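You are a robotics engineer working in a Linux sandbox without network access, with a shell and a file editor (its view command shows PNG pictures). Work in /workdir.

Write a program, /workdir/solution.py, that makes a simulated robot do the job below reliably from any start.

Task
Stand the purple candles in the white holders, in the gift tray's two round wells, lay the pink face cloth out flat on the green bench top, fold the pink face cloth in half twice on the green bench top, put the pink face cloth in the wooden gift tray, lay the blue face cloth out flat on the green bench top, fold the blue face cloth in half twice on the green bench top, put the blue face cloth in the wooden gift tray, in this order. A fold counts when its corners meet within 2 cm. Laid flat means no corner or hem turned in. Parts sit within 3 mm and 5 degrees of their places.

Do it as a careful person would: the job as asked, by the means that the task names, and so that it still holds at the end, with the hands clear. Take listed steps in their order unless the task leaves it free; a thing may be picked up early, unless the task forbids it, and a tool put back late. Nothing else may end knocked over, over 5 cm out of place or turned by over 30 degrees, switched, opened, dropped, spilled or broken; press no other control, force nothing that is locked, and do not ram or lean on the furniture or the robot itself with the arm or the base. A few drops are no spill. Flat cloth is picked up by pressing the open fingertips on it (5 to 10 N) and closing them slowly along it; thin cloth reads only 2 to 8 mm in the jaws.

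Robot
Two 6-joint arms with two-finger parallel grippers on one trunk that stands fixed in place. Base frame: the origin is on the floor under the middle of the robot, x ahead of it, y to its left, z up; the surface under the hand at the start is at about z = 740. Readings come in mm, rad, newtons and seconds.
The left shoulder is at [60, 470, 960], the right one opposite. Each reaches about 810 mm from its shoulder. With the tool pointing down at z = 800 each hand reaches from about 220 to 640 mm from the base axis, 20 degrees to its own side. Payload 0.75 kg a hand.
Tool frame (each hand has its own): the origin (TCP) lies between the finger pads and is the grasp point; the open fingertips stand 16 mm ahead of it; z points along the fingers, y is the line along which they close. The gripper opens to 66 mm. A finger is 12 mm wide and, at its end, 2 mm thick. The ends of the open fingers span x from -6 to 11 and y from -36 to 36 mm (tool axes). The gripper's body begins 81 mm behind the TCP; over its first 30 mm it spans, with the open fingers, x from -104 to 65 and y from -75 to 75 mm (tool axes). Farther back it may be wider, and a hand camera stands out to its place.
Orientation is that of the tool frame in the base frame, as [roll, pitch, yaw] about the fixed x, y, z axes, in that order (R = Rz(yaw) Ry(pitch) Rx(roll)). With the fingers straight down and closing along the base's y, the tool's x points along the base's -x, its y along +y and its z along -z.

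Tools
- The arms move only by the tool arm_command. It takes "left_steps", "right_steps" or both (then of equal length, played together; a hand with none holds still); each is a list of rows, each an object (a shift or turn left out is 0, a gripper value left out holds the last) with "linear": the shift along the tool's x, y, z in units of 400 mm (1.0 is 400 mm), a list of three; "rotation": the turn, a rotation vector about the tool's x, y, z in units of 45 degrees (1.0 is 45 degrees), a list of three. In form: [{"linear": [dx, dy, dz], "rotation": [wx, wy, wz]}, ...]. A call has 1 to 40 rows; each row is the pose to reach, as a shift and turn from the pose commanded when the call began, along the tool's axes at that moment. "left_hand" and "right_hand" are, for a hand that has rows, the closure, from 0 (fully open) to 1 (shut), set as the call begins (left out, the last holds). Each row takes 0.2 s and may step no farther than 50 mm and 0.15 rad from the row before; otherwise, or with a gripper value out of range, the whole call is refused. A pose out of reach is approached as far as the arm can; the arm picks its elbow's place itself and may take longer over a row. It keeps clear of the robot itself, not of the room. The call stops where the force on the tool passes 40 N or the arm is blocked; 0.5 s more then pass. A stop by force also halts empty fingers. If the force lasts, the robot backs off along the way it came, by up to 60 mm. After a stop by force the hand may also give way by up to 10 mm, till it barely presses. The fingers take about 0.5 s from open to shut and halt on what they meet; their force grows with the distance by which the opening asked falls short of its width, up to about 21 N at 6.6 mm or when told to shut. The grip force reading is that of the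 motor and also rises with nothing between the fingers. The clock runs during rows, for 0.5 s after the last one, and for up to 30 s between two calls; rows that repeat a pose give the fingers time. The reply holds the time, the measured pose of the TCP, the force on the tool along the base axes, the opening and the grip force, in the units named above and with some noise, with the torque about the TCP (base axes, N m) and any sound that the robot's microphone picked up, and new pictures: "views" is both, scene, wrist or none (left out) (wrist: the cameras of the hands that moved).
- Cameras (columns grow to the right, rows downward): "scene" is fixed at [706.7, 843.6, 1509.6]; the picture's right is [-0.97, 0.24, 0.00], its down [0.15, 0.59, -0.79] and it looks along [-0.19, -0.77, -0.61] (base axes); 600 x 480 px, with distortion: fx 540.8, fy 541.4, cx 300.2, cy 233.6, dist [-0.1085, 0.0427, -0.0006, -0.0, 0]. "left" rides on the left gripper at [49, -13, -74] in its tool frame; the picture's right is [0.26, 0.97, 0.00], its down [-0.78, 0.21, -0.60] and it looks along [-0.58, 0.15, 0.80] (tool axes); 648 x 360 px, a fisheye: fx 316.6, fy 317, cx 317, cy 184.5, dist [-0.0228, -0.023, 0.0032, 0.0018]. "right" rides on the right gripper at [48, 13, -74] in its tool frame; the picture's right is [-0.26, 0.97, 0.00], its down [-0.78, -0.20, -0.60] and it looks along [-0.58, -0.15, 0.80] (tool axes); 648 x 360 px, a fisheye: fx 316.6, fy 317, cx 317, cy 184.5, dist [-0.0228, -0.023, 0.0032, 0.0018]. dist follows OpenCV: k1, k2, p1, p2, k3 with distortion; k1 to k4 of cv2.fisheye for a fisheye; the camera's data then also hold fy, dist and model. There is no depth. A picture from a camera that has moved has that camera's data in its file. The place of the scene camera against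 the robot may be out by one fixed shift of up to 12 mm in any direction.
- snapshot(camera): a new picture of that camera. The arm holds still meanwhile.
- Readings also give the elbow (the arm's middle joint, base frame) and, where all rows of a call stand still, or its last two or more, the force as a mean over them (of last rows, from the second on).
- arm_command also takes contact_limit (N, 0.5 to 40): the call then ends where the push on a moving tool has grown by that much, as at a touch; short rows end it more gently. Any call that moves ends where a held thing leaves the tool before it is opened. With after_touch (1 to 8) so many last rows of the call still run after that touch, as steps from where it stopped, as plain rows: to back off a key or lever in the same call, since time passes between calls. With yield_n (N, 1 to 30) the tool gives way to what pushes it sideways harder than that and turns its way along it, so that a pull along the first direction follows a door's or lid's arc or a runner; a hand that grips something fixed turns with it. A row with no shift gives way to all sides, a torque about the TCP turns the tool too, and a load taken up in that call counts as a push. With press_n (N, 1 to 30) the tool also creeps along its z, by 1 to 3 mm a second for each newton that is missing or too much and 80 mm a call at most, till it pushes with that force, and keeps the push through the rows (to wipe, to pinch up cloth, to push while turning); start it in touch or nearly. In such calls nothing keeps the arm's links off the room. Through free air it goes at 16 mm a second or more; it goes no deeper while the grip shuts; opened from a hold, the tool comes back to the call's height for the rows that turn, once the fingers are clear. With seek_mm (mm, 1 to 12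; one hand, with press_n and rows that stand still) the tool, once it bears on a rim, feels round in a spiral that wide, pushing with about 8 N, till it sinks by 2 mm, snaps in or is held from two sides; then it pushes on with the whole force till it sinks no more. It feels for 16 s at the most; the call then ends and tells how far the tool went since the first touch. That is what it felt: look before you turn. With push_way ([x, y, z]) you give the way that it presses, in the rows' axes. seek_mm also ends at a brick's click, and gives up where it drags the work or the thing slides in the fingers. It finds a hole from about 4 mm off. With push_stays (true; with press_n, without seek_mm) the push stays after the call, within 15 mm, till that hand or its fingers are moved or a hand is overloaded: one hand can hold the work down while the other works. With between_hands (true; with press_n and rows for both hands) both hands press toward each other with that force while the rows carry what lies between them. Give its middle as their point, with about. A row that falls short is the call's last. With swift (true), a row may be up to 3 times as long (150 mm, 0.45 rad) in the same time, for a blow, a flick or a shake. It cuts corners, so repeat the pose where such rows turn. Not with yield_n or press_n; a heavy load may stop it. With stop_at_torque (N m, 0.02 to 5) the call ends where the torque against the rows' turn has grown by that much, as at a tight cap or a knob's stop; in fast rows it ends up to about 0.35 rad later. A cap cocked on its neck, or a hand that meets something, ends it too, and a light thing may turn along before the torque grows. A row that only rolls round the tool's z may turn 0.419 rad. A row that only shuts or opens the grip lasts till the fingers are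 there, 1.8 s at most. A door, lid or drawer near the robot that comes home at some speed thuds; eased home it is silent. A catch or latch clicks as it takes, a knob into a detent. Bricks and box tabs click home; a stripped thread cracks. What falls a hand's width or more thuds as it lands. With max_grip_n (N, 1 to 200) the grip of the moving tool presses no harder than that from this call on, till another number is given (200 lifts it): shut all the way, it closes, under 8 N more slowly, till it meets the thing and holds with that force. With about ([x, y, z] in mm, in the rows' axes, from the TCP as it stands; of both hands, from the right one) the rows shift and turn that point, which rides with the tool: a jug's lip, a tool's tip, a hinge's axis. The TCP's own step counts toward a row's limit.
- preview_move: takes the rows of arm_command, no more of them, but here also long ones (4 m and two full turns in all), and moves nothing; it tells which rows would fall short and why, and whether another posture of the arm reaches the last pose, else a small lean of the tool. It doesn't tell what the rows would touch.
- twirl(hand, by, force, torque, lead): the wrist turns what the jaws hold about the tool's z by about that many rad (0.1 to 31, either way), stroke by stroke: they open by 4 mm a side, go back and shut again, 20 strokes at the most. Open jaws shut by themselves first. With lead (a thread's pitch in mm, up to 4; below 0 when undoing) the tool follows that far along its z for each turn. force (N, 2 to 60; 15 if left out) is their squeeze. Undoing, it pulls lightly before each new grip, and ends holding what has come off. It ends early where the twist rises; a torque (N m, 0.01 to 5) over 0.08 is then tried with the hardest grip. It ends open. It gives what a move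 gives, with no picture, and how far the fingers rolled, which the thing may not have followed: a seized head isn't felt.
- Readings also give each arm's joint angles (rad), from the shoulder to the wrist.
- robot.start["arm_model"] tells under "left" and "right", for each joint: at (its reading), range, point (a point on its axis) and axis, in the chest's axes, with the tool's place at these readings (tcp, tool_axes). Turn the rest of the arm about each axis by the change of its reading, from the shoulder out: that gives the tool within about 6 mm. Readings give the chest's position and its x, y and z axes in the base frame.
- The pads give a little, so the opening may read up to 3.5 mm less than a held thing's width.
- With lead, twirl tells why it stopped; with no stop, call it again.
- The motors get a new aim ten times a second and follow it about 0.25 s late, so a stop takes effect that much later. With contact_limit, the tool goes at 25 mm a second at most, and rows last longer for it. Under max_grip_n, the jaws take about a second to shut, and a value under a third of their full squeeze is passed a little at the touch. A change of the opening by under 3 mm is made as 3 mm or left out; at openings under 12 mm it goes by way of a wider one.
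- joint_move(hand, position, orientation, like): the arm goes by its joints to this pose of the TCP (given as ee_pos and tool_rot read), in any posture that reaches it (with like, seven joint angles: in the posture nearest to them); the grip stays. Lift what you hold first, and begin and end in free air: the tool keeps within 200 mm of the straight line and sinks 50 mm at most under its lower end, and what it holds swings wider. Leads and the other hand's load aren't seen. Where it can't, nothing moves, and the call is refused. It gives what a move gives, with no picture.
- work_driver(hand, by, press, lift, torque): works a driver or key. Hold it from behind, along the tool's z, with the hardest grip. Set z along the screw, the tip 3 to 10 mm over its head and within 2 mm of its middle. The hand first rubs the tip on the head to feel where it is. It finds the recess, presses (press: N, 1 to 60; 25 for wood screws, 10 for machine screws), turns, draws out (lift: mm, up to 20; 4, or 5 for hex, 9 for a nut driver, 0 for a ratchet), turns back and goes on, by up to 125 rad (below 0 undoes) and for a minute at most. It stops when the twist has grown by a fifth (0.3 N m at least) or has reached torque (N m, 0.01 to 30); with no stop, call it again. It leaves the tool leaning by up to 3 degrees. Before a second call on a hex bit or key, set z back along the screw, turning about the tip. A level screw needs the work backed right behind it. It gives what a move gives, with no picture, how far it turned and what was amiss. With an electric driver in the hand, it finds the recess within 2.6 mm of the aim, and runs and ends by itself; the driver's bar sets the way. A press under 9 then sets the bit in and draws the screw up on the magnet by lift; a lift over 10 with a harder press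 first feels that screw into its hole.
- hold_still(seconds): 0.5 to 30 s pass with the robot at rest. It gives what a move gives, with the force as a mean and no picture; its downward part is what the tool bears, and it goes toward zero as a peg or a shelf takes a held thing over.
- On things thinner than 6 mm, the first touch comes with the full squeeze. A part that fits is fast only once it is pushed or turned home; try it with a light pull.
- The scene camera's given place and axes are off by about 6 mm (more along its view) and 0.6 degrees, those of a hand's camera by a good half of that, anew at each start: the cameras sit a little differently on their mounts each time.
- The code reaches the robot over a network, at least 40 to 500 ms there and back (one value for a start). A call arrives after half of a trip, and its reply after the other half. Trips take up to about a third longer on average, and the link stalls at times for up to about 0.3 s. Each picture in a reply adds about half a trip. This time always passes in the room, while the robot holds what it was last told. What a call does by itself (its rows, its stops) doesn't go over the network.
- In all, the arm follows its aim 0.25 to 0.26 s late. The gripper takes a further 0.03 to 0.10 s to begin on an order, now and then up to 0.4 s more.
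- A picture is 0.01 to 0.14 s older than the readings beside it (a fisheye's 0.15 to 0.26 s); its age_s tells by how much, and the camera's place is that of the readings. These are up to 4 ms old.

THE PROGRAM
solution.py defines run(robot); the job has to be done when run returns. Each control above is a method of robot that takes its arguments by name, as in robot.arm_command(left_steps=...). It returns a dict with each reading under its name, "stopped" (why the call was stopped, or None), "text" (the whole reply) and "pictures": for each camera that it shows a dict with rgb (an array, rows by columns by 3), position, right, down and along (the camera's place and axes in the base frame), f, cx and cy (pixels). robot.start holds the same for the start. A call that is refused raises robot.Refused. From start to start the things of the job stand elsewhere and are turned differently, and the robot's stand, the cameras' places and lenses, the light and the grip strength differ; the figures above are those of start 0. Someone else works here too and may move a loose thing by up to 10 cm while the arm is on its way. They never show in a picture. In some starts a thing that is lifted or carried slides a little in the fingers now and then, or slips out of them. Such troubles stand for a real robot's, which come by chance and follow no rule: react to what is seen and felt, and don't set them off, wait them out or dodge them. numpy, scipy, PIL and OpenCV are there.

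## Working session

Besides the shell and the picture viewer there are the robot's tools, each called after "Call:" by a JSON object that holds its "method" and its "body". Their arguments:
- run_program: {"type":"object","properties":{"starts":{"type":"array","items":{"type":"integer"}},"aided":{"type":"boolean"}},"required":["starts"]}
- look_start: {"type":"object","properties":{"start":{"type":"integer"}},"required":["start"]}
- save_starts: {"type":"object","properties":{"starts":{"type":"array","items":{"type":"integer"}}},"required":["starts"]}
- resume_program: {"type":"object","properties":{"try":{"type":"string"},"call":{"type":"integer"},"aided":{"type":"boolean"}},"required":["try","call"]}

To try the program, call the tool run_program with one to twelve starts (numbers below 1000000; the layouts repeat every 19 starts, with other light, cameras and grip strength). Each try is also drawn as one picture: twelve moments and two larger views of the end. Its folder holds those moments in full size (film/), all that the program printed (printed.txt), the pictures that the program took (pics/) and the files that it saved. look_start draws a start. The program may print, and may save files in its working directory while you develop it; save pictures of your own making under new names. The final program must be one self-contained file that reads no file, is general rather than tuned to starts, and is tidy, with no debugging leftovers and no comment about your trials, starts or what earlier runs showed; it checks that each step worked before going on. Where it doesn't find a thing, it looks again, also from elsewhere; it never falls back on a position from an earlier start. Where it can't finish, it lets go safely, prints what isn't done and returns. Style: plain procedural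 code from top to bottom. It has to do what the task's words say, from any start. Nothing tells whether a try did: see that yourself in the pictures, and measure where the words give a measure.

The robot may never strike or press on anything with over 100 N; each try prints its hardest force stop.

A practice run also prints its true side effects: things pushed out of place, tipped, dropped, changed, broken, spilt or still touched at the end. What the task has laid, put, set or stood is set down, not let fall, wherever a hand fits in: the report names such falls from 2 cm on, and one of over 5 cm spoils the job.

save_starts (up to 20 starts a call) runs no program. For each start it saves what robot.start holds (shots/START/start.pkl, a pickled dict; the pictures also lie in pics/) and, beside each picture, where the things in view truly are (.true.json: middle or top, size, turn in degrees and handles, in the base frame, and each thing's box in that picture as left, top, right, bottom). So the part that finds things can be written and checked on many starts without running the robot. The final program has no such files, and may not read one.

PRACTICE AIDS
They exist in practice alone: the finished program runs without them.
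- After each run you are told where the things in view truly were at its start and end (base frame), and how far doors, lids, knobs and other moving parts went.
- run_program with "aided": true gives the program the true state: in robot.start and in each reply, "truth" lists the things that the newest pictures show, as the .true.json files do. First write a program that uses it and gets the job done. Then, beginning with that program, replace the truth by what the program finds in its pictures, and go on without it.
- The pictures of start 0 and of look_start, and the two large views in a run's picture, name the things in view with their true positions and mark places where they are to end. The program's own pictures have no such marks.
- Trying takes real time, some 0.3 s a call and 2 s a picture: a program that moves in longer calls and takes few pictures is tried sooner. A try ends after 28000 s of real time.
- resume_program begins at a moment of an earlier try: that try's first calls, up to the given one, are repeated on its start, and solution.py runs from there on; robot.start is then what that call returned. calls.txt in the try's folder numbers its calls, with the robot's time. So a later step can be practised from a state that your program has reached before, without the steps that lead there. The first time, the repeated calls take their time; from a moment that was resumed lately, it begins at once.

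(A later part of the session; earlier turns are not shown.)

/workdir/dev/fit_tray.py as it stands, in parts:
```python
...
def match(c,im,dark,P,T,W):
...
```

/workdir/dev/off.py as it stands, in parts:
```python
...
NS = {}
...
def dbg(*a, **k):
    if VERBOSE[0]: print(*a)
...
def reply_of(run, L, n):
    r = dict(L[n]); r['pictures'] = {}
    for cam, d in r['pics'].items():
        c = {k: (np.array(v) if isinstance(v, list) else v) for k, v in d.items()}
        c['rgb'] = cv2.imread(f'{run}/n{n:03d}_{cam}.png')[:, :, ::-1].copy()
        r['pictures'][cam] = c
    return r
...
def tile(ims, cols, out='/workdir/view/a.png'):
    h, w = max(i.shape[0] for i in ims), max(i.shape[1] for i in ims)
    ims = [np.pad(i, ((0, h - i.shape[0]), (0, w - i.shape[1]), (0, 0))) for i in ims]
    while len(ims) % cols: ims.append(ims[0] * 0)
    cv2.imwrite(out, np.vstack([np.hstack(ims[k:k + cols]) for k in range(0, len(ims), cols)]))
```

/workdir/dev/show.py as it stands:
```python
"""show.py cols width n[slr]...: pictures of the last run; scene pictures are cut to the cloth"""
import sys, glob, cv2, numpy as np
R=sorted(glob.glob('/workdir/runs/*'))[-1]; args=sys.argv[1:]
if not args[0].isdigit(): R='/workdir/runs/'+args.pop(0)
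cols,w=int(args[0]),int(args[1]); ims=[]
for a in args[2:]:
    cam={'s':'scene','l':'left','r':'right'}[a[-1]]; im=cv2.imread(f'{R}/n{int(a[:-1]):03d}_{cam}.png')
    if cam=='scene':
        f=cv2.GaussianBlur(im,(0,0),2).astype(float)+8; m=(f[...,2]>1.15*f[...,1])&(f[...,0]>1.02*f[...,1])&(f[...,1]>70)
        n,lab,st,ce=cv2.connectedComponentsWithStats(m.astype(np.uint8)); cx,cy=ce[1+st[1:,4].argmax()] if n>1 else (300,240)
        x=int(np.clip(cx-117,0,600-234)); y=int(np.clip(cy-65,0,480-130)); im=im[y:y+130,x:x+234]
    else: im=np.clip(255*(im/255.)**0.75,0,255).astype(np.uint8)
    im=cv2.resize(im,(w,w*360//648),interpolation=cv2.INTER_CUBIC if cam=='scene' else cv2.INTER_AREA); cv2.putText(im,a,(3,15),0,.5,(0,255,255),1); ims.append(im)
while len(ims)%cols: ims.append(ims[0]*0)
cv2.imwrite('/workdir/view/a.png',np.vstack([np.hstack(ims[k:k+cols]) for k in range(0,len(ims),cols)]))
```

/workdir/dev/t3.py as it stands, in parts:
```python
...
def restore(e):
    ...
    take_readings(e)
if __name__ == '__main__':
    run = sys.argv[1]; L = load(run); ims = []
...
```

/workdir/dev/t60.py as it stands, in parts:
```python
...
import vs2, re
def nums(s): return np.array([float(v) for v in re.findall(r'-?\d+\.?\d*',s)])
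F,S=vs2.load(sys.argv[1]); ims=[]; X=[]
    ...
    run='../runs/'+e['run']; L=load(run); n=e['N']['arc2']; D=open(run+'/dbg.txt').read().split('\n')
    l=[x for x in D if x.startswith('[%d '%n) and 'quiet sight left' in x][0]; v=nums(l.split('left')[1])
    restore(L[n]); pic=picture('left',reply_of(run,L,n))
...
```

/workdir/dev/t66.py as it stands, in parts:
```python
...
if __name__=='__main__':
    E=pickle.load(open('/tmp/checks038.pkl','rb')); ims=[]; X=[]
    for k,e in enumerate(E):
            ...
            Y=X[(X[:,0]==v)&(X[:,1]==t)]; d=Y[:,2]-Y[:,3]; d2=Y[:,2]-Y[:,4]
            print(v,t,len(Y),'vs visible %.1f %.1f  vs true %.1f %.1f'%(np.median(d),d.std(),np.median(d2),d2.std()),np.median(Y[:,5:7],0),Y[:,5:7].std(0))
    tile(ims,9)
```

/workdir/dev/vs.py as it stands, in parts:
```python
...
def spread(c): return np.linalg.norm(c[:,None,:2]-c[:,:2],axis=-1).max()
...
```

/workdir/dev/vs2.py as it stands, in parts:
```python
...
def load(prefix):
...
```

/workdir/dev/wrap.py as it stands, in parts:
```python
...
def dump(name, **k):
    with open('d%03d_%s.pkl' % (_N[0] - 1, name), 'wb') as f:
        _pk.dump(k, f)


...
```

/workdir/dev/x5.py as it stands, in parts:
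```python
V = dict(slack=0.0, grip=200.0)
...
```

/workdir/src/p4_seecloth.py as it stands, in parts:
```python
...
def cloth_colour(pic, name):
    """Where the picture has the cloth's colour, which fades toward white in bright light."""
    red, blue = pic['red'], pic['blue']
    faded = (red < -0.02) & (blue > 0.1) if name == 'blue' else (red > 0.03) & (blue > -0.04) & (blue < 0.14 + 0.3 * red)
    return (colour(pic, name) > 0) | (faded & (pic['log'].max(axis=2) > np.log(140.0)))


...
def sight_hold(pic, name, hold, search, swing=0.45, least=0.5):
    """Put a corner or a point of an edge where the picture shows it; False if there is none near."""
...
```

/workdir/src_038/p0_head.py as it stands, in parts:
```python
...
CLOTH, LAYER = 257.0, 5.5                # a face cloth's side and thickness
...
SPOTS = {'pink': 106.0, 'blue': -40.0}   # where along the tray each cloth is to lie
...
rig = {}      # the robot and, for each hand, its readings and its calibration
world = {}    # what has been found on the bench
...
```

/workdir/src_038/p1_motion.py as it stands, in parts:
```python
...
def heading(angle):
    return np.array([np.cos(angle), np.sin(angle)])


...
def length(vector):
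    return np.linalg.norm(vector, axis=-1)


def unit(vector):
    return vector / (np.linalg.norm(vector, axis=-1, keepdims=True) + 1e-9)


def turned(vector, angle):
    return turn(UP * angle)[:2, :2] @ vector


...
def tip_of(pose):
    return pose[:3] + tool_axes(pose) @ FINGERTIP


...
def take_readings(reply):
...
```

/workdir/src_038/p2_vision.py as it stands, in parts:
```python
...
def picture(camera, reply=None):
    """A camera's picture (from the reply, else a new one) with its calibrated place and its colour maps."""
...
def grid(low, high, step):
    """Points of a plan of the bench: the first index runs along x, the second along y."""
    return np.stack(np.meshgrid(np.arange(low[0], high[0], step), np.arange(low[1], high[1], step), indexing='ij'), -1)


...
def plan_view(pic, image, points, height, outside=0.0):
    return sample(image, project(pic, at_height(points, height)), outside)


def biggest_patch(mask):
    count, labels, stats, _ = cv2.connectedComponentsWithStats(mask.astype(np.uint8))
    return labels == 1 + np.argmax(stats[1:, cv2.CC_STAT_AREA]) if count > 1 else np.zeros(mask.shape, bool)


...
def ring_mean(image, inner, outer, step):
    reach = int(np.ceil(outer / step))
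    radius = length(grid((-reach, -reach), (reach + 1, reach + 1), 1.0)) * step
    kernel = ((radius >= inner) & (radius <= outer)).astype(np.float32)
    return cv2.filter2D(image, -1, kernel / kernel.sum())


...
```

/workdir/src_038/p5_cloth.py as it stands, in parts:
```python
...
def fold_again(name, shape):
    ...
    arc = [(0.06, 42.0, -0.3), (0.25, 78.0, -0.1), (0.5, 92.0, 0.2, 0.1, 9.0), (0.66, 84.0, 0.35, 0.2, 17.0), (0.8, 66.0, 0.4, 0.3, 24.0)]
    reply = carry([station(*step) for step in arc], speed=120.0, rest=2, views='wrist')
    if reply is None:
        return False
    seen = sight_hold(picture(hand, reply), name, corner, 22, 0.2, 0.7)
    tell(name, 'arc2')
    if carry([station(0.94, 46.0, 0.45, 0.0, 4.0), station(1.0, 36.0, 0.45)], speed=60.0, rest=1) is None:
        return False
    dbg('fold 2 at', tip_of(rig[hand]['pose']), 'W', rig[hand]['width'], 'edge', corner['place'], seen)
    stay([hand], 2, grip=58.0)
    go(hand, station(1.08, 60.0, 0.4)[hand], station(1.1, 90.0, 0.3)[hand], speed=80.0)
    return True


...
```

```bash
cd /workdir/dev; cat > t69.py <<'E'
from t3 import *
import vs2
F,S=vs2.load(sys.argv[1]); X=[]
for e in S:
    if 'folds3' not in e or 'w' not in e: continue
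    run='../runs/'+e['run']; L=load(run); n=e['N']['folds3']; T={t['name']:t for t in L[n]['truth']}
    tr=[t for k,t in T.items() if 'tray' in k][0]
    name=[l for l in open(run+'/dbg.txt') if l.startswith('[%d '%n) and 'TRUTH folds' in l][0].split()[5]
    cl=[t for k,t in T.items() if k.startswith(name)][0]
    if not X: print(tr,cl)
    restore(L[n]); c=e['folds3'].copy(); c[:,2]+=740
    mid=np.array(tr.get('middle',tr.get('top')))[:2]; loc=turned((c[:,:2]-mid).T,-world['tray'][2]).T
    X.append(np.r_[e['V']['s3']=='D',e['V']['rel'],loc[:,0].mean()-SPOTS[name]+65,loc[:,1].mean(),loc[:,1].min(),turned(np.array(cl.get('middle',cl.get('top')))[:2]-mid,-world['tray'][2])-[SPOTS[name],0],e['depth']])
X=np.array(X)
for d in (0,1): print(d,X[X[:,0]==d].mean(0),X[X[:,0]==d].std(0))
print(X[X[:,0]==1])
E
python3 t69.py 038; grep -n "" ../runs/038_start38/dbg.txt | sed -n '/\[166 /,/\[181 /p' | cut -c1-200 | grep -v quiet
```

```text
{'name': 'wooden gift tray', 'centre': [497.0, -290.0, 757.0], 'size': [180.0, 400.0, 34.0], 'yaw': -90.0, 'tilt': 0, 'foot_top_z': [740.0, 774.0]} {'name': 'pink face cloth', 'centre': [598.0, -266.0, 763.0], 'corners': [[533.0, -210.0, 754.0], [557.0, -340.0, 754.0], [641.0, -333.0, 759.0], [660.0, -214.0, 769.0]], 'top_z': 801.0, 'own_corners': [[553.0, -331.0, 748.0], [546.0, -325.0, 769.0], [546.0, -329.0, 763.0], [557.0, -340.0, 754.0]], 'lies_open': 0.24}
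174:[166 417s] TRUTH checkb pink 293,47,19 291,37,12 285,38,7 293,50,26 sides [10, 6, 14, 3] spread 14 open 0.27 top 39
175:[166 417s] corner [291.5  38. ] -0.05
176:[166 417s] SCOOPV {'slack': 25.0, 'grip': 200.0, 'force': 5.5, 's3': 'D', 'up': 0.65, 'down': 0.9, 'rel': 0.6, 'grip3': 9.0}
180:[173 433s] STOPPED stopped in row 3 (right hand): the force on the tool passed its limit at 40 N (the readings are from after the
181:[174 436s] scooped right z 6.7 depth 33.2 W 14.70 lean -0.20
182:[174 436s] TRUTH scooped pink 300,52,30 310,37,7 307,41,3 302,55,35 sides [18, 5, 15, 4] spread 19 open 0.24 top 40
183:[175 438s] lifted W 13.40
184:[175 438s] TRUTH lifted pink 294,89,71 303,67,42 302,68,36 297,93,76 sides [24, 1, 25, 5] spread 26 open 0.22 top 76
185:[177 448s] TRUTH laid pink 536,-327,37 546,-343,11 542,-339,8 539,-324,43 sides [19, 6, 15, 4] spread 20 open 0.24 top 50
186:[180 456s] TRUTH folds 3 pink 536,-345,29 538,-357,14 535,-349,8 535,-342,37 sides [12, 9, 7, 3] spread 15 open 0.26 top 49
187:[180 456s] in tray [133.5 144.3] misfit 14 [-0.3  5.4]
188:[181 461s] TRUTH checka pink 536,-345,29 538,-357,14 535,-349,8 535,-342,37 sides [12, 9, 7, 3] spread 15 open 0.26 top 49Traceback (most recent call last):
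  File "/workdir/dev/t69.py", line 12, in <module>
    mid=np.array(tr.get('middle',tr.get('top')))[:2]; loc=turned((c[:,:2]-mid).T,-world['tray'][2]).T
        ~~~~~~~~~~~~~~~~~~~~~~~~~~~~~~~~~~~~~~~~^^^^
IndexError: too many indices for array: array is 0-dimensional, but 1 were indexed
```

```bash
cd /workdir/dev; sed -i "s/tr.get('middle',tr.get('top'))/tr['centre']/; s/cl.get('middle',cl.get('top'))/cl['centre']/; /if not X: print/d" t69.py; python3 t69.py 038; cd ..; python3 dev/show.py 038_start38 3 600 177r 180s 181r; grep -h "STOPPED" runs/038*/dbg.txt | cut -c1-120 | grep -v "as much" | wc -l; python3 - <<'E'
import json
for r,ns in (('038_start38',range(170,180)),('038_start32',range(215,220))):
    L=[json.loads(l) for l in open(f'/workdir/runs/{r}/log.jsonl')]
    for n in ns:
        e=L[n]; print(r,n,e['kw'].get('right_steps'),{k:v for k,v in e['kw'].items() if 'steps' not in k and k!='push_way'},e.get('right_ee_pos'),e.get('right_wrist_force'),e.get('right_width'),e.get('stopped'))
E
```

```text
0 [  0.     0.54  -1.4  -41.98 -54.98 -11.42  18.39  47.72] [ 0.    0.09 10.97 33.2   9.31  8.55 20.26  2.94]
1 [  1.     0.52  -2.66 -52.39 -60.96 -13.68   9.68  33.  ] [0.   0.09 6.41 5.89 5.85 5.24 5.51 1.54]
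[[  1.     0.42  12.37 -41.42 -50.19  -4.92  23.68  35.3 ]
 [  1.     0.6    4.03 -52.72 -62.97  -9.01  11.06  36.  ]
 [  1.     0.6   -0.14 -51.11 -60.11  -8.98   8.73  34.1 ]
 [  1.     0.42  -8.96 -57.45 -66.66 -17.04   4.84  31.9 ]
 [  1.     0.6   -3.51 -47.64 -54.18 -19.13  12.38  31.2 ]
 [  1.     0.6   -6.44 -58.36 -64.1  -16.     3.95  33.4 ]
 [  1.     0.42  -4.65 -52.21 -63.46 -12.87   9.84  31.7 ]
 [  1.     0.42 -12.58 -50.15 -61.72 -17.92   7.67  32.2 ]
 [  1.     0.42   3.27 -53.89 -61.65  -7.92   6.64  33.4 ]
 [  1.     0.6   -1.01 -46.14 -54.93  -7.69  12.84  33.2 ]
 [  1.     0.6  -12.32 -62.17 -68.9  -22.01   2.24  32.2 ]
 [  1.     0.42  -4.83 -62.2  -67.24 -21.04   3.34  34.8 ]
 [  1.     0.6   -1.75 -45.92 -51.18 -15.17  15.4   30.7 ]
 [  1.     0.6   -0.7  -52.11 -66.21 -11.78  12.93  31.9 ]]
16
038_start38 170 6 {'right_hand': 0.1733046748058339} [328.7, 37.6, 762.7] [-11.5, -17.2, 13.3] 55.2 None
038_start38 171 6 {'press_n': 6.0} [328.9, 37.9, 762.7] [-9.5, -15.2, 9.9] 55.0 None
038_start38 172 4 {'press_n': 6.0, 'right_hand': 0.45097966872747164} [335.3, 46.9, 761.4] [3.8, 1.5, 6.6] 35.9 None
038_start38 173 3 {'press_n': 6.0, 'right_hand': 0.6677013303111923} [335.2, 51.1, 757.7] [0.6, 1.4, -0.3] 21.6 stopped in row 3 (right hand): the force on the tool passed its limit at 40 N (the readings are from after the stop); the commanded pose is now the measured one
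038_start38 174 6 {'max_grip_n': 9.0, 'press_n': 6.0, 'right_hand': 1.0} [336.2, 52.9, 755.4] [-5.9, -8.4, 9.3] 14.7 None
038_start38 175 7 {'views': 'wrist'} [332.2, 79.2, 792.4] [-0.1, -0.1, -6.8] 13.4 None
038_start38 176 27 {} [585.4, -245.3, 916.4] [1.1, 0.7, 2.0] 13.4 None
038_start38 177 14 {'views': 'wrist'} [577.4, -325.3, 766.2] [-16.6, -1.0, 6.8] 13.7 None
038_start38 178 2 {'max_grip_n': 200.0, 'right_hand': 0.48484848484848486} [577.7, -323.0, 767.8] [-10.8, 0.1, 9.1] 32.5 None
038_start38 179 7 {} [585.7, -378.6, 841.4] [1.3, -0.4, -6.9] 33.6 None
038_start32 215 4 {'views': 'wrist', 'right_hand': 0.5454545454545454} [376.9, 8.5, 794.7] [-10.2, -11.3, 2.4] 29.7 None
038_start32 216 6 {'right_hand': 0.1733046748058339} [354.0, 43.7, 767.9] [-12.1, -16.9, 10.8] 55.2 None
038_start32 217 6 {'press_n': 6.0} [354.3, 44.1, 767.9] [-8.4, -13.1, 11.4] 55.2 None
038_start32 218 3 {'press_n': 6.0, 'right_hand': 0.45097966872747164} [358.2, 47.0, 765.2] [-3.3, -4.0, 0.3] 35.6 stopped in row 3 (right hand): the force on the tool passed its limit at 40 N (the readings are from after the stop); the commanded pose is now the measured one
038_start32 219 3 {'press_n': 6.0, 'right_hand': 0.6677013303111923} [360.9, 56.5, 760.0] [-4.0, -7.6, 15.7] 20.2 None
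```

View /workdir/view/a.png

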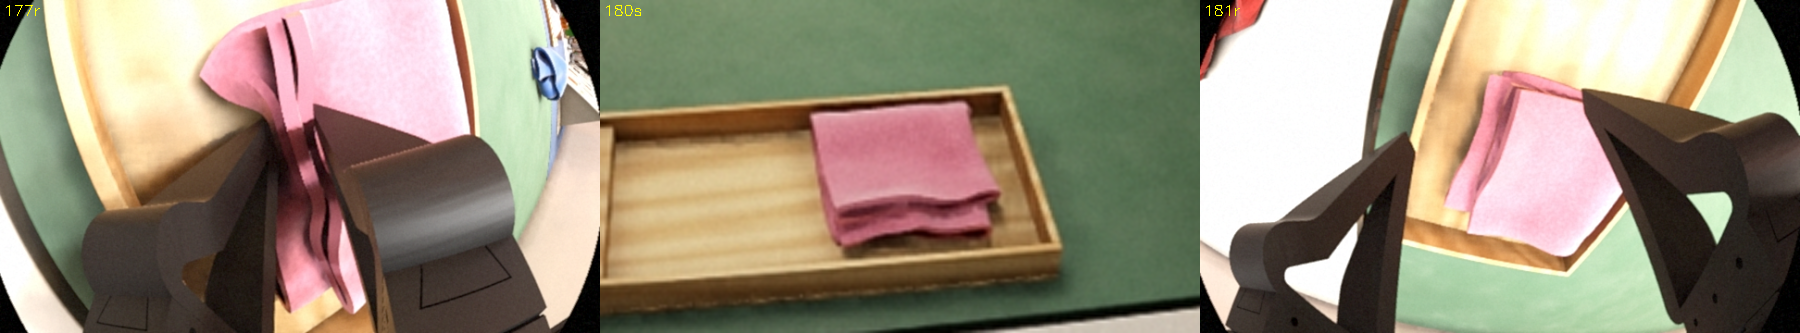

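```bash
cd /workdir/dev; cat > t70.py <<'E'
from t3 import *
import vs2, re
def nums(s): return np.array([float(v) for v in re.findall(r'-?\d+\.?\d*',s)])
F,S=vs2.load(sys.argv[1]); X=[]
for e in F:
    if 'folds2' not in e or vs2.spread(e['folds2'])>30: continue
    run='../runs/'+e['run']; L=load(run); n=e['N']['arc2']; D=open(run+'/dbg.txt').read().split('\n')
    l=[x for x in D if x.startswith('[%d '%n) and 'quiet sight left' in x][0]; v=nums(l.split('left')[1])
    used=nums([x for x in D if x.startswith('[%d '%(n+1)) and 'fold 2 at' in x][0].split('edge')[1])[:2]
    restore(L[n]); pic=picture('left',reply_of(run,L,n))
    axis=heading(np.pi/2-0.07); forward=turned(axis,-np.pi/2)
    corner={'place':v[:2].copy(),'sides':[(forward,axis),(axis,forward)],'inset':38.0}
    sight_hold(pic,e['name'],corner,22,0.2,0.0); d=corner['place']-used
    c=e['folds2'][:,:2]; tb=(c[2]+c[3]-c[0]-c[1])/2; mm=c[2:].min(0)-c[:2].min(0)
    X.append(np.r_[e['V']['slack'],tb,tb+d,mm+d,c[3]-c[0]+d,e['w'],e['depth']])
X=np.array(X); print('slack | top-bottom | predicted | predicted min-min | nl-nr | w depth')
for s in (15,25): print(X[X[:,0]==s].mean(0),X[X[:,0]==s].std(0))
print(np.corrcoef(X[:,[5,6,9,10]].T))
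E
python3 t70.py 038
```

```text
slack | top-bottom | predicted | predicted min-min | nl-nr | w depth
[15.    0.78  0.62  5.83 -5.28  6.15 -9.85  4.1   2.5   6.98 15.16] [0.   4.4  6.08 4.2  4.63 4.6  6.4  4.13 5.11 1.32 1.03]
[25.   -2.34  4.87  4.13  1.5   5.37 -0.42  5.79  5.42  6.35 15.48] [0.   5.44 4.36 5.05 5.38 5.24 6.12 5.08 6.14 1.03 1.24]
[[ 1.   -0.28  0.02  0.12]
 [-0.28  1.   -0.18  0.09]
 [ 0.02 -0.18  1.    0.08]
 [ 0.12  0.09  0.08  1.  ]]
```

```bash
cd /workdir/dev; cat > t71.py <<'E'
from t3 import *
import vs2, re
np.set_printoptions(precision=1, suppress=True, linewidth=220)
def nums(s): return np.array([float(v) for v in re.findall(r'-?\d+\.?\d*',s)])
F,S=vs2.load(sys.argv[1]); X=[]; R=[]
for e in F:
    if 'folds2' not in e or vs2.spread(e['folds2'])>30: continue
    run='../runs/'+e['run']; L=load(run); n=e['N']['arc2']; D=open(run+'/dbg.txt').read().split('\n')
    l=[x for x in D if x.startswith('[%d '%n) and 'quiet sight left' in x][0]; v=nums(l.split('left')[1])
    l=[x for x in D if x.startswith('[%d '%(n+1)) and 'fold 2 at' in x][0]; used=nums(l.split('edge')[1])[:2]; tip=nums(l.split(' at ')[1])[:3]
    restore(L[n]); pic=picture('left',reply_of(run,L,n))
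    axis=heading(np.pi/2-0.07); forward=turned(axis,-np.pi/2)
    corner={'place':v[:2].copy(),'sides':[(forward,axis),(axis,forward)],'inset':38.0}
    sight_hold(pic,e['name'],corner,22,0.2,0.0); goal=corner['place']
    ns=e['N']['sc']; sig=[nums(x.split('left')[1]) for x in D if 'quiet sight left' in x and ns-8<int(x[1:].split()[0])<ns]
    cs=sig[1][:2]+sig[1][2:4]
    m=ns
    while 'rig' not in L[m]: m-=1
    restore(L[m]); take_readings(L[ns]); ts=tip_of(rig['left']['pose'])
    a,c=e['folds1'][:,:2],e['folds2'][:,:2]; al=unit(a[3]-a[0]); fw=turned(al,-np.pi/2); A=np.array([fw,al])
    up=c[2:].mean(0); 
    X.append(np.r_[e['V']['slack'],(cs-np.array([a[2:,0].min(),a[2:,1].max()])),A@(ts[:2]-cs),A@(ts[:2]-a[3]),tip[:2]-used,tip[2]-740,tip[:2]-c[3],tip[:2]-c[2],goal-c[:2].min(0),e['w']]); R.append(e['run'][-2:])
X=np.array(X); R=np.array(R)
print('slack | sight-true | tip-sight | tip-nl(scoop) | tip-used, z | tip-nl(final) | tip-fl | goal-true | w')
for r,x in zip(R,X): print(r,x)
M=np.array([X[R==r].mean(0) for r in R]); print(X.mean(0)); print(X.std(0)); print((X-M).std(0)*np.sqrt(len(R)/(len(R)-len(set(R)))))
E
python3 t71.py 038
```

```text
slack | sight-true | tip-sight | tip-nl(scoop) | tip-used, z | tip-nl(final) | tip-fl | goal-true | w
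25 [ 25.    2.9  -1.5  36.8 -19.5  39.5 -21.5  50.4  19.9  34.   41.   18.7  42.   25.7   1.6   2.8   6.2]
25 [ 15.    1.4  -2.4  38.2 -12.4  39.3 -15.   50.2  19.   35.8  45.4  21.4  45.4  25.4   2.2  10.4   6.2]
25 [ 25.    4.9  -0.7  38.5 -14.2  43.3 -15.2  50.   20.8  36.5  42.8  12.9  39.8  22.9   1.8  -2.9   5.7]
25 [ 25.    1.8  -3.2  36.6 -15.2  38.1 -18.5  49.9  18.4  38.9  43.1  16.3  36.1  28.3   3.2   1.9   5.7]
30 [ 25.    1.9   1.8  36.8 -12.2  38.7 -10.4  48.6  24.   35.   45.4  20.7  42.4  34.7   4.8   4.7   6.6]
30 [ 25.    2.6   3.6  38.5 -12.8  40.2  -9.2  47.6  25.1  36.6  34.6  14.   37.6  27.    6.    3.9   5.6]
30 [ 15.    5.1   2.   36.2 -11.1  37.2  -9.1  46.9  25.4  35.5  34.9  16.1  43.9  29.1   4.    0.7   5.6]
32 [ 15.    4.3   0.9  40.3 -12.6  44.5 -11.4  49.1  25.4  37.1  50.6  22.7  40.6  39.7   4.5   0.3   9.8]
32 [ 15.    8.2  -0.4  38.5 -14.3  43.7 -14.2  47.8  28.8  34.   49.5  21.3  40.5  41.3   9.7   0.5   9. ]
32 [ 15.    4.8  -0.9  37.2 -12.8  41.9 -14.4  49.4  24.2  34.   49.7  21.9  52.7  28.9   5.3  -3.3   7.6]
34 [ 15.    3.5   1.6  38.8 -16.5  42.3 -15.   48.2  23.7  37.1  50.7  16.5  49.7  33.5   4.5   5.8   6.6]
34 [ 25.    7.1   0.9  37.9 -13.4  42.1 -12.8  52.3  15.8  36.4  49.1  21.2  55.1  25.2   3.8   1.4   7. ]
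34 [ 15.    4.1   0.4  38.2 -14.3  42.3 -14.4  50.2  21.9  35.9  49.9  15.7  51.9  30.7   5.7  -1.2   6.6]
34 [ 15.    3.    1.3  36.7 -14.4  39.9 -13.8  50.2  18.7  37.3  44.   14.8  49.   29.8   4.8  -0.9   6.2]
35 [ 25.    3.1  -1.   39.  -13.5  42.1 -14.5  48.8  25.3  35.8  51.4  17.6  45.4  16.6   3.6   1.3   8. ]
35 [ 25.   -0.1  -2.9  38.4  -8.6  38.4 -11.5  50.8  21.3  36.1  43.9  17.4  38.9  16.4   3.1   1.1   8.8]
35 [ 25.    0.7  -3.   36.9 -11.5  37.8 -14.4  51.9  20.6  37.5  49.3   6.8  47.3  21.8  -1.6  11.2   4.8]
35 [ 25.    2.4  -2.9  38.9 -12.6  41.4 -15.3  50.8  19.   35.7  48.9  13.1  47.9  11.1   3.1   3.1   6.8]
36 [ 15.   -1.2  -4.3  37.6 -11.   36.6 -15.3  50.6  20.4  36.7  47.3  12.6  49.3  28.6   7.7  -0.8   4.5]
36 [ 25.   -0.7  -2.9  35.8 -12.2  34.9 -15.   50.3  18.6  35.9  45.4  12.   49.4  23.    8.1  -1.6   5.6]
36 [ 15.    0.6  -3.7  38.3 -11.3  39.  -15.   48.9  23.2  35.7  44.3  18.6  38.3  33.6  10.4  -1.6   5.9]
36 [ 15.    2.6  -3.5  37.1 -13.2  35.3 -17.1  50.2  22.   35.6  45.2  13.1  49.2  28.1   7.    3.1   9.1]
37 [ 15.    5.9  -5.7  37.8 -12.7  43.7 -18.3  47.3  28.9  36.2  47.   23.5  37.   38.5   2.7  -5.4   7.4]
37 [ 15.    5.2  -4.5  36.1 -16.   42.  -19.5  45.2  27.3  35.4  48.1  21.7  36.1  40.7   2.9  -5.6   6.7]
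38 [ 25.    4.9  -2.7  35.6 -13.5  38.4 -16.3  47.6  25.3  35.5  44.6  18.9  44.6  21.9   4.   -2.4   7.1]
38 [ 25.   12.7  -0.6  37.6 -12.8  41.2 -13.8  47.7  26.6  35.8  46.2  27.6  58.2  29.6   3.5   8.    6.7]
39 [ 25.    1.8  -1.2  39.7 -10.5  39.5 -11.7  49.   19.9  34.9  49.7  16.5  52.7  26.5   4.7   1.6   6. ]
39 [ 15.    0.   -0.9  38.8 -12.8  38.7 -13.7  49.   20.1  36.5  47.6  12.9  42.6  30.9   3.6   0.8   6.5]
39 [ 25.    0.5   0.2  36.9 -15.6  37.4 -15.4  49.   21.   34.9  45.   14.2  46.   29.2   2.    2.2   5.8]
39 [ 25.   10.1   0.2  39.6 -13.6  41.7 -13.5  48.6  24.3  37.1  45.3  16.5  51.3  22.5   0.7   2.2   4.6]
39 [ 25.    1.7  -2.2  37.4 -10.4  39.1 -12.5  50.6  17.6  35.3  48.4  15.   49.4  28.    2.8   5.4   5.5]
40 [ 15.    7.6  -0.1  39.6 -12.2  47.2 -12.   49.7  21.8  36.4  46.9  21.1  36.9  34.1   0.2   5.3   6.1]
42 [ 15.    6.5  -1.6  41.7 -10.   42.4 -11.6  54.   17.8  35.7  48.8  21.4  51.8  23.4   2.8  -0.4   8.5]
42 [ 25.    7.7   0.4  37.  -12.1  37.7 -11.7  46.1  23.6  35.   39.2  23.4  44.2  29.4   2.1  -0.2   7.6]
42 [ 15.    5.7   0.5  40.8 -11.9  41.5 -11.3  50.6  19.5  35.7  46.9  21.7  54.9  24.7   2.3   4.2   6.3]
50 [ 15.   -2.9  -3.1  36.2  -9.2  33.3 -12.4  47.2  22.6  36.6  38.9  23.9  39.9  36.9   1.7  -1.7   5.6]
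50 [ 25.    0.2  -3.8  35.6 -12.3  33.4 -15.9  48.6  24.6  36.   35.3  20.7  41.3  20.7   2.7   1.1   6.6]
50 [ 15.   -3.2  -2.8  39.3 -17.9  36.4 -21.1  50.4  22.5  33.7  41.5  21.8  37.5  39.8   4.1  -0.7   7.4]
50 [ 15.   -3.3  -3.7  37.  -11.3  33.7 -15.   51.6  14.9  35.9  35.9  16.1  38.9  37.1   3.3   0.2   8. ]
[ 19.9   3.2  -1.3  37.9 -12.9  39.6 -14.3  49.4  22.   35.9  45.2  18.   45.   28.6   3.8   1.4   6.7]
[5.  3.5 2.1 1.4 2.2 3.1 2.8 1.7 3.3 1.  4.5 4.2 6.  6.9 2.4 3.6 1.2]
[4.4 2.4 0.9 1.4 2.1 1.8 1.9 1.6 2.6 1.1 3.  3.2 4.5 4.7 1.5 3.4 1.1]
```

```bash
cd /workdir/dev; cat > t72.py <<'E'
import glob,re,sys,numpy as np
R=[]
for run in sorted(glob.glob('../runs/'+sys.argv[1]+'*')):
    cur=None
    for l in open(run+'/dbg.txt'):
        m=re.match(r'\[(\d+) (\d+)s\] (.*)',l)
        if not m: continue
        t,x=int(m.group(2)),m.group(3)
        if x.startswith('take out'): cur=['out %.0f'%float(x.split()[-1]),t,0,[]]
        elif x.startswith('CANDLES') or x.startswith('PACKED'): cur=['heap',t,0,[]]
        elif x.startswith('TRUTH folds 0') and cur: cur[3].append(x.split('open ')[1][:4])
        elif x.startswith('PLAN') and cur: cur[2]+=1; cur[3][-1]+='b' if 'left' in x and 'right' in x else 's'
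        elif x.startswith('VARIANTS') and cur: R.append((cur[0],t-cur[1],cur[2],' '.join(cur[3]))); cur=None
for r in sorted(R): print(*r)
for k in ('heap','out'): T=[r[1] for r in R if r[0].startswith(k)]; print(k,len(T),np.mean(T),np.median(T))
E
python3 t72.py 038
```

```text
heap 80 3 0.25s 0.42b 0.80b 1.00
heap 87 3 0.21s 0.43b 0.83b 1.00
heap 87 3 0.25s 0.49b 0.62b 1.00
heap 87 3 0.27s 0.50b 0.76b 1.00
heap 99 3 0.20s 0.33s 0.47b 1.00
heap 101 3 0.21s 0.39b 0.76b 0.98
heap 106 3 0.44 0.44s 0.59b 0.86b 1.00
heap 111 4 0.40s 0.46s 0.45b 0.95b 0.99
heap 116 4 0.39s 0.43b 0.45b 0.81b 1.00
heap 145 4 0.22s 0.63b 0.66b 1.00b 1.00
heap 145 5 0.21s 0.42b 0.52s 0.43b 0.67b 1.00
heap 156 5 0.44s 0.41s 0.46b 0.59b 1.00b 1.00
heap 169 6 0.54s 0.66b 0.77b 0.59s 0.58b 0.69b 1.00
heap 193 7 0.41s 0.62s 0.44s 0.65s 0.48b 0.84b 0.93b 1.00
heap 198 9 0.41b 0.41s 0.33s 0.33b 0.33b 0.33s 0.41s 0.43b 0.73b 1.00
heap 205 7 0.43s 0.68b 0.87b 0.87b 0.85s 0.57b 1.00b 1.00
heap 210 9 0.20s 0.36s 0.46b 0.46s 0.43b 0.43s 0.45s 0.46b 0.95b 0.99
heap 214 7 0.53s 0.45b 0.55b 0.59s 0.46b 0.46b 0.98b 0.99
heap 224 8 0.43s 0.44b 0.52s 0.59b 0.59s 0.35s 0.36b 0.60b 1.00
heap 251 9 0.20s 0.42b 0.65b 0.70s 0.42b 0.51b 0.53s 0.49b 0.95b 1.00
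heap 372 15 0.39s 0.38b 0.43b 0.43s 0.50b 0.50b 0.68s 0.44s 0.44s 0.34b 0.40b 0.41s 0.34b 0.79b 0.88b 1.00
heap 488 21 0.49s 0.41b 0.61s 0.59b 0.59s 0.48b 0.75b 0.75b 0.76s 0.41s 0.45s 0.50b 0.62s 0.43b 0.43b 0.85b 0.85b 0.85s 0.40b 0.79b 0.93b 1.00
out 11 110 3 0.21s 0.56b 0.52b 0.99
out 13 331 13 0.20s 0.20s 0.43b 0.79b 0.79b 0.81s 0.81b 0.81b 0.81s 0.51b 0.87b 1.00b 0.93b 1.00
out 14 69 2 0.23s 0.50b 1.00
out 15 68 2 0.20s 0.54b 1.00
out 15 71 2 0.22s 0.35b 0.97
out 15 90 3 0.20s 0.43s 0.40b 0.99
out 15 98 3 0.21s 0.54b 0.91b 1.00
out 15 99 3 0.20s 0.30s 0.43b 1.00
out 15 141 5 0.22b 0.22s 0.37b 0.37b 0.53b 1.00
out 15 181 5 0.19s 0.33b 0.37s 0.42s 0.49b 0.98
out 15 215 7 0.19s 0.35s 0.32b 0.38s 0.51b 0.54b 0.56b 1.00
out 16 71 2 0.23s 0.56b 1.00
out 16 122 5 0.19s 0.54b 0.54b 0.55s 0.47b 1.00
out 16 125 4 0.19s 0.51b 0.53b 0.58b 1.00
out 16 143 5 0.21s 0.21s 0.24s 0.55b 0.94b 1.00
out 17 98 3 0.23s 0.50b 0.58b 0.99
out 18 191 6 0.16s 0.34s 0.42b 0.50s 0.46s 0.59b 1.00
heap 22 174.72727272727272 150.5
out 17 130.76470588235293 110.0
```

```bash
cd /workdir; cat >> src/p4_seecloth.py <<'E'
def layer_corners(pic, name, corner, foot, layers):
    """In a picture from above: the uppermost layer's corner, then all points where the outline has a corner.

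    The uppermost layer is the evenly lit patch that is bounded by the shadows of the steps.
    """
    corner = dict(corner)
    sight_hold(pic, name, corner, 25, 0.2)
    local = grid((-25.0, -25.0), (45.0, 45.0), 0.5)
    points, top = corner['place'] + local @ np.array(corner['sides'][0]), foot + layers * LAYER
    light = np.log(cv2.GaussianBlur(np.asarray(pic['rgb'], np.float32).sum(axis=2), (0, 0), 1.0) + 24.0)
    even = np.hypot(*np.gradient(plan_view(pic, light, points, top))) < 0.025
    _, patches = cv2.connectedComponents(cv2.erode(even.astype(np.uint8), np.ones((5, 5))), connectivity=4)
    inside = patches[(local.min(axis=2) > 24.0) & (patches > 0)]
    face = patches == np.bincount(inside, minlength=1).argmax()
    cloth = biggest_patch((plan_view(pic, cloth_colour(pic, name), points, (foot + top) / 2) > 0.5) | face)
    pointed = cloth & (ring_mean(cloth.astype(np.float32), 0.0, 4.0, 0.5) < 0.38) & (local.max(axis=2) < 32.0)
    dump('layers', local=local, points=points, face=face, cloth=cloth, pointed=pointed, top=top)
    return np.vstack([points[face][local[face].sum(axis=1).argmin()] - 2.5 * sum(corner['sides'][0]), points[pointed]])


E
cd dev; cat > t73.py <<'E'
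from t3 import *
import pickle, vs2, re
D_={}
NS['dump']=lambda n,**k: D_.update(k)
def overlay(pic,C,text):
    im=plan_view(pic,pic['rgb'],D_['points'],D_['top'])[:,:,::-1]; im=np.clip(255*(im/255.)**0.7,0,255).astype(np.uint8).copy()
    cv2.drawContours(im,cv2.findContours(D_['face'].astype(np.uint8),cv2.RETR_LIST,cv2.CHAIN_APPROX_NONE)[0],-1,(0,255,255),1)
    cv2.drawContours(im,cv2.findContours(D_['cloth'].astype(np.uint8),cv2.RETR_LIST,cv2.CHAIN_APPROX_NONE)[0],-1,(0,160,0),1)
    im[D_['pointed']]=255
    i,j=np.unravel_index(length(D_['points']-C[0]).argmin(),D_['face'].shape); cv2.circle(im,(int(j),int(i)),2,(0,0,255),1)
    cv2.putText(im,text,(3,12),0,0.4,(255,255,255),1); return im
sp=lambda p:length(p[:,None]-p).max()
def nums(s): return np.array([float(v) for v in re.findall(r'-?\d+\.?\d*',s)])
if __name__=='__main__' and sys.argv[1]=='stack':
    E=pickle.load(open('/tmp/checks038.pkl','rb')); ims=[]; X=[]
    for k,e in enumerate(E):
        if e['view']==0: continue
        restore(e['e']); pic=picture('right',reply_of(e['run'],{e['n']:e['e']},e['n']))
        f,l=heading(e['yaw']),heading(e['yaw']+np.pi/2)
        C=layer_corners(pic,e['name'],{'place':e['place'],'sides':[(l,f),(f,l)],'inset':20.0},5.0*e['tray'],4)
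        c=e['c'][np.argsort(e['c'][:,2])]; t=c[:,:2]@np.array([f,l]).T
        vis=[j for j in range(4) if not any((t[i]<t[j]+1.5).all() and (i>j or (t[i]<t[j]-1.5).any()) and j<3 for i in range(4) if i!=j)]
        X.append(np.r_[e['tray'],sp(C),sp(t[vis]),sp(t)]); ims.append(overlay(pic,C,'%d %d/%d/%d'%(k,*X[-1][1:])))
    X=np.array(X); X=X[X[:,3]<35]
    for t in (0,1):
        Y=X[X[:,0]==t]; d=Y[:,1]-Y[:,2]; d2=Y[:,1]-Y[:,3]
        print(t,len(Y),'vs visible %.1f %.1f  vs true %.1f %.1f'%(np.median(d),1.48*np.median(np.abs(d-np.median(d))),np.median(d2),1.48*np.median(np.abs(d2-np.median(d2)))),np.sort(d2.round()).astype(int).tolist())
    tile(ims,11)
if __name__=='__main__' and sys.argv[1]=='f1':
    F,S=vs2.load('038'); ims=[]
    for e in F:
        if 'sc' not in e['N']: continue
        run='../runs/'+e['run']; L=load(run); D=open(run+'/dbg.txt').read().split('\n'); ns=e['N']['sc']
        sig=[x for x in D if 'quiet sight left' in x and ns-8<int(x[1:].split()[0])<ns]; n=int(sig[0][1:].split()[0]); v=nums(sig[0].split('left')[1])
        restore(L[n]); pic=picture('left',reply_of(run,L,n)); a=e['folds1'][:,:2]; al=unit(a[0]-a[3]); f=turned(al,np.pi/2)
        C=layer_corners(pic,e['name'],{'place':v[:2]+v[2:4],'sides':[(al,f),(f,al)],'inset':20.0},0.0,2)
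        g=C[0]-C[length(C-C[0]).argmax()]; ims.append(overlay(pic,C,'%d,%d / %d,%d'%(*g,*(a[2]-a[3]))))
    tile(ims,11)
E
python3 t73.py stack; cp ../view/a.png ../view/b.png; python3 t73.py f1
```

```text
0 39 vs visible 0.6 5.1  vs true -2.6 8.6 [-22, -21, -20, -18, -14, -14, -14, -13, -12, -11, -11, -10, -9, -8, -6, -6, -4, -4, -3, -3, -1, -1, 0, 0, 1, 1, 1, 1, 2, 2, 2, 2, 3, 3, 4, 4, 5, 16, 21]
1 37 vs visible 0.8 1.3  vs true -1.1 4.0 [-20, -19, -18, -15, -13, -12, -11, -10, -9, -9, -7, -7, -7, -5, -4, -2, -1, -1, -1, -1, -1, -1, -1, 0, 0, 0, 0, 1, 1, 1, 1, 1, 1, 2, 2, 4, 35]
```

View /workdir/view/b.png

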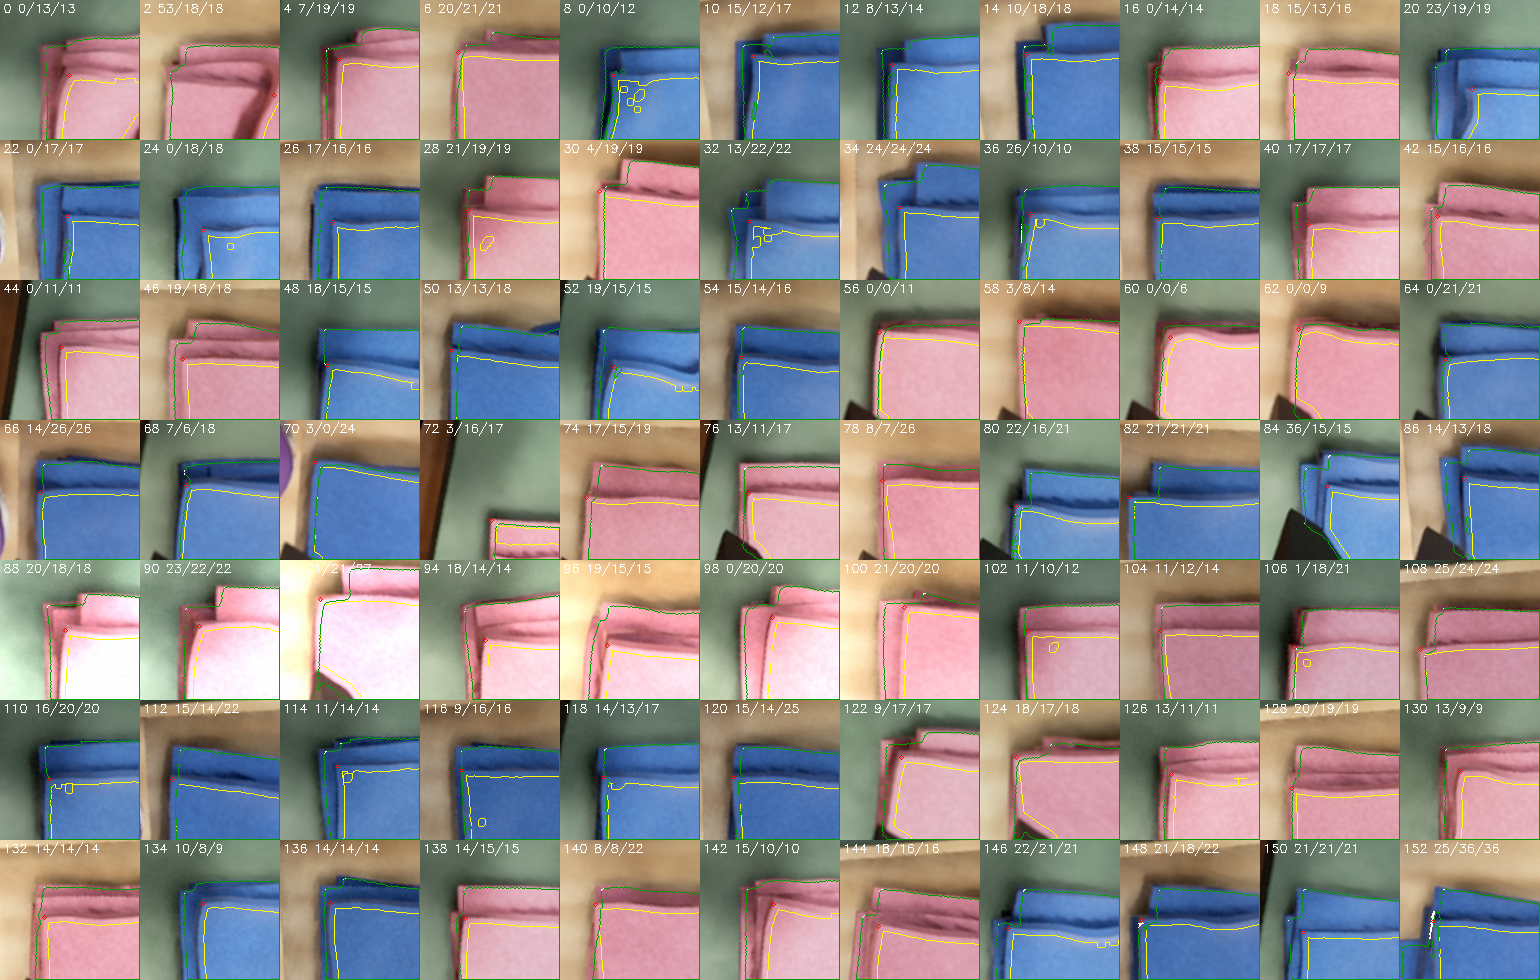

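View /workdir/view/a.png

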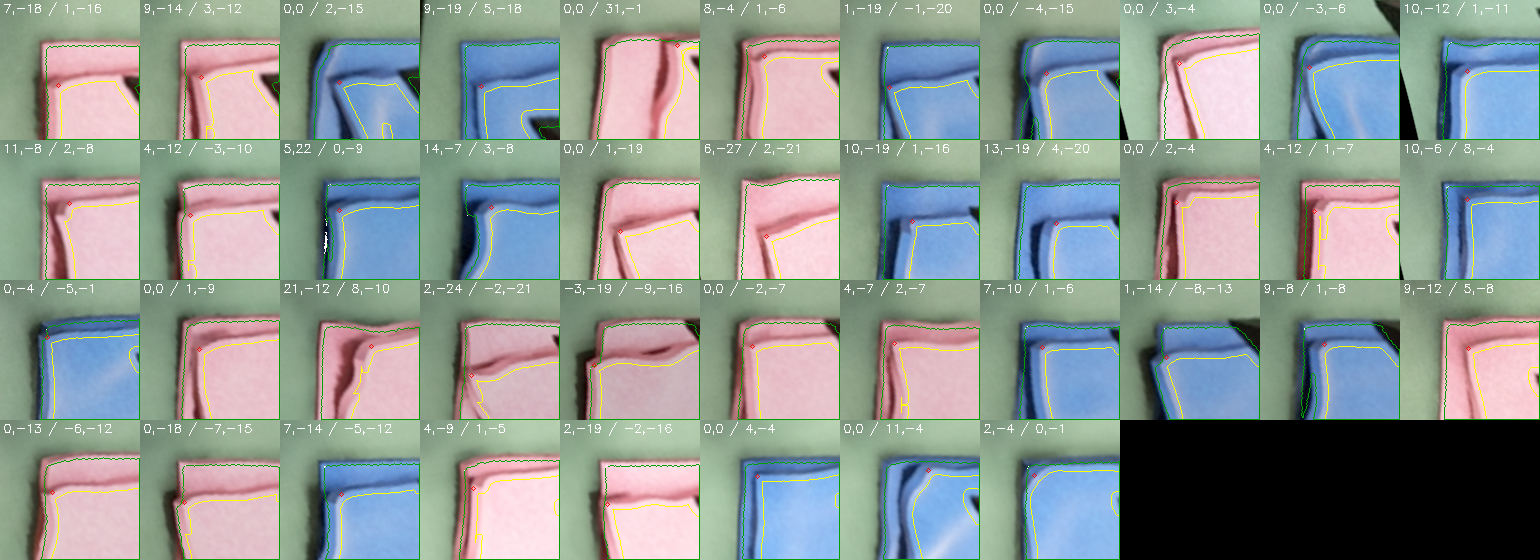

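```bash
cd /workdir; python3 - <<'E'
s=open('src/p4_seecloth.py').read()
a=s.index("    cloth = biggest_patch((plan_view"); b=s.index("    dump('layers'")
s=s[:a]+"""    cloth = np.maximum(plan_view(pic, cloth_colour(pic, name), points, (foot + top) / 2), face)
    cloth = biggest_patch(cv2.GaussianBlur(cloth, (0, 0), V['blur']) > 0.5)
    pointed = cloth & (ring_mean(cloth.astype(np.float32), 0.0, V['r'], 0.5) < V['t']) & (local.max(axis=2) < 30.0)
"""+s[b:]
open('src/p4_seecloth.py','w').write(s)
E
cd dev; sed -i "s/^D_={}/D_={}; NS['V'].update(blur=float(os.environ.get('B',1.5)),r=float(os.environ.get('R',5)),t=float(os.environ.get('T',0.42)))/; s/print(t,len(Y),'vs vis.*/print(t,len(Y),'vs visible %.1f %.1f'%(np.median(d),1.48*np.median(np.abs(d-np.median(d)))),np.sort(d.round()).astype(int).tolist())/" t73.py; for p in "1.5 5 0.42" "1.5 6 0.42" "2 7 0.42" "1.5 5 0.45" "1.5 6 0.44"; do set -- $p; echo $p; B=$1 R=$2 T=$3 python3 t73.py stack; done
```

```text
1.5 5 0.42
0 39 vs visible 3.0 2.0 [-11, -4, -4, -3, 0, 1, 1, 1, 2, 2, 2, 2, 2, 2, 2, 2, 3, 3, 3, 3, 3, 3, 3, 3, 3, 4, 4, 4, 4, 4, 4, 5, 5, 5, 6, 10, 16, 18, 22]
1 37 vs visible 1.6 1.2 [-12, -6, -4, 0, 0, 0, 1, 1, 1, 1, 1, 1, 1, 1, 1, 1, 1, 2, 2, 2, 2, 2, 2, 2, 2, 2, 2, 3, 3, 3, 4, 4, 5, 5, 5, 5, 34]
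1.5 6 0.42
0 39 vs visible 3.2 1.8 [-10, -5, -4, -4, 0, 1, 1, 1, 2, 2, 2, 2, 2, 2, 3, 3, 3, 3, 3, 3, 3, 3, 3, 4, 4, 4, 4, 4, 4, 4, 5, 5, 5, 5, 6, 10, 16, 18, 22]
1 37 vs visible 2.0 1.7 [-12, -6, -4, 0, 0, 1, 1, 1, 1, 1, 1, 1, 1, 1, 1, 2, 2, 2, 2, 2, 2, 3, 3, 3, 3, 3, 3, 4, 4, 4, 4, 4, 5, 5, 6, 6, 34]
2 7 0.42
0 39 vs visible 3.8 2.1 [-10, -5, -4, -4, 0, 1, 1, 2, 2, 2, 2, 2, 3, 3, 3, 3, 3, 3, 3, 4, 4, 4, 4, 4, 4, 4, 4, 4, 5, 5, 5, 6, 6, 6, 11, 15, 16, 20, 23]
1 37 vs visible 2.3 1.8 [-12, -6, -3, 0, 0, 1, 1, 1, 1, 1, 1, 2, 2, 2, 2, 2, 2, 2, 2, 2, 3, 3, 3, 3, 3, 3, 4, 4, 4, 5, 5, 5, 5, 6, 6, 7, 34]
1.5 5 0.45
0 39 vs visible 3.3 1.6 [-10, -4, -3, -1, 0, 1, 1, 2, 2, 2, 2, 3, 3, 3, 3, 3, 3, 3, 3, 3, 3, 4, 4, 4, 4, 4, 4, 4, 5, 5, 5, 5, 6, 6, 6, 10, 16, 18, 22]
1 37 vs visible 2.4 2.2 [-12, -6, 0, 0, 1, 1, 1, 1, 1, 1, 1, 1, 2, 2, 2, 2, 2, 2, 2, 3, 3, 3, 3, 4, 4, 4, 4, 5, 5, 5, 5, 6, 6, 6, 6, 26, 34]
1.5 6 0.44
0 39 vs visible 3.6 2.1 [-10, -4, -4, -3, 0, 1, 1, 2, 2, 2, 2, 3, 3, 3, 3, 3, 3, 3, 3, 4, 4, 4, 4, 4, 4, 4, 5, 5, 5, 5, 6, 6, 6, 7, 10, 16, 18, 21, 23]
1 37 vs visible 2.4 2.3 [-12, -6, 0, 0, 1, 1, 1, 1, 2, 2, 2, 2, 2, 2, 2, 2, 2, 2, 2, 3, 3, 3, 4, 4, 4, 4, 5, 5, 5, 5, 5, 6, 6, 6, 7, 26, 34]
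```

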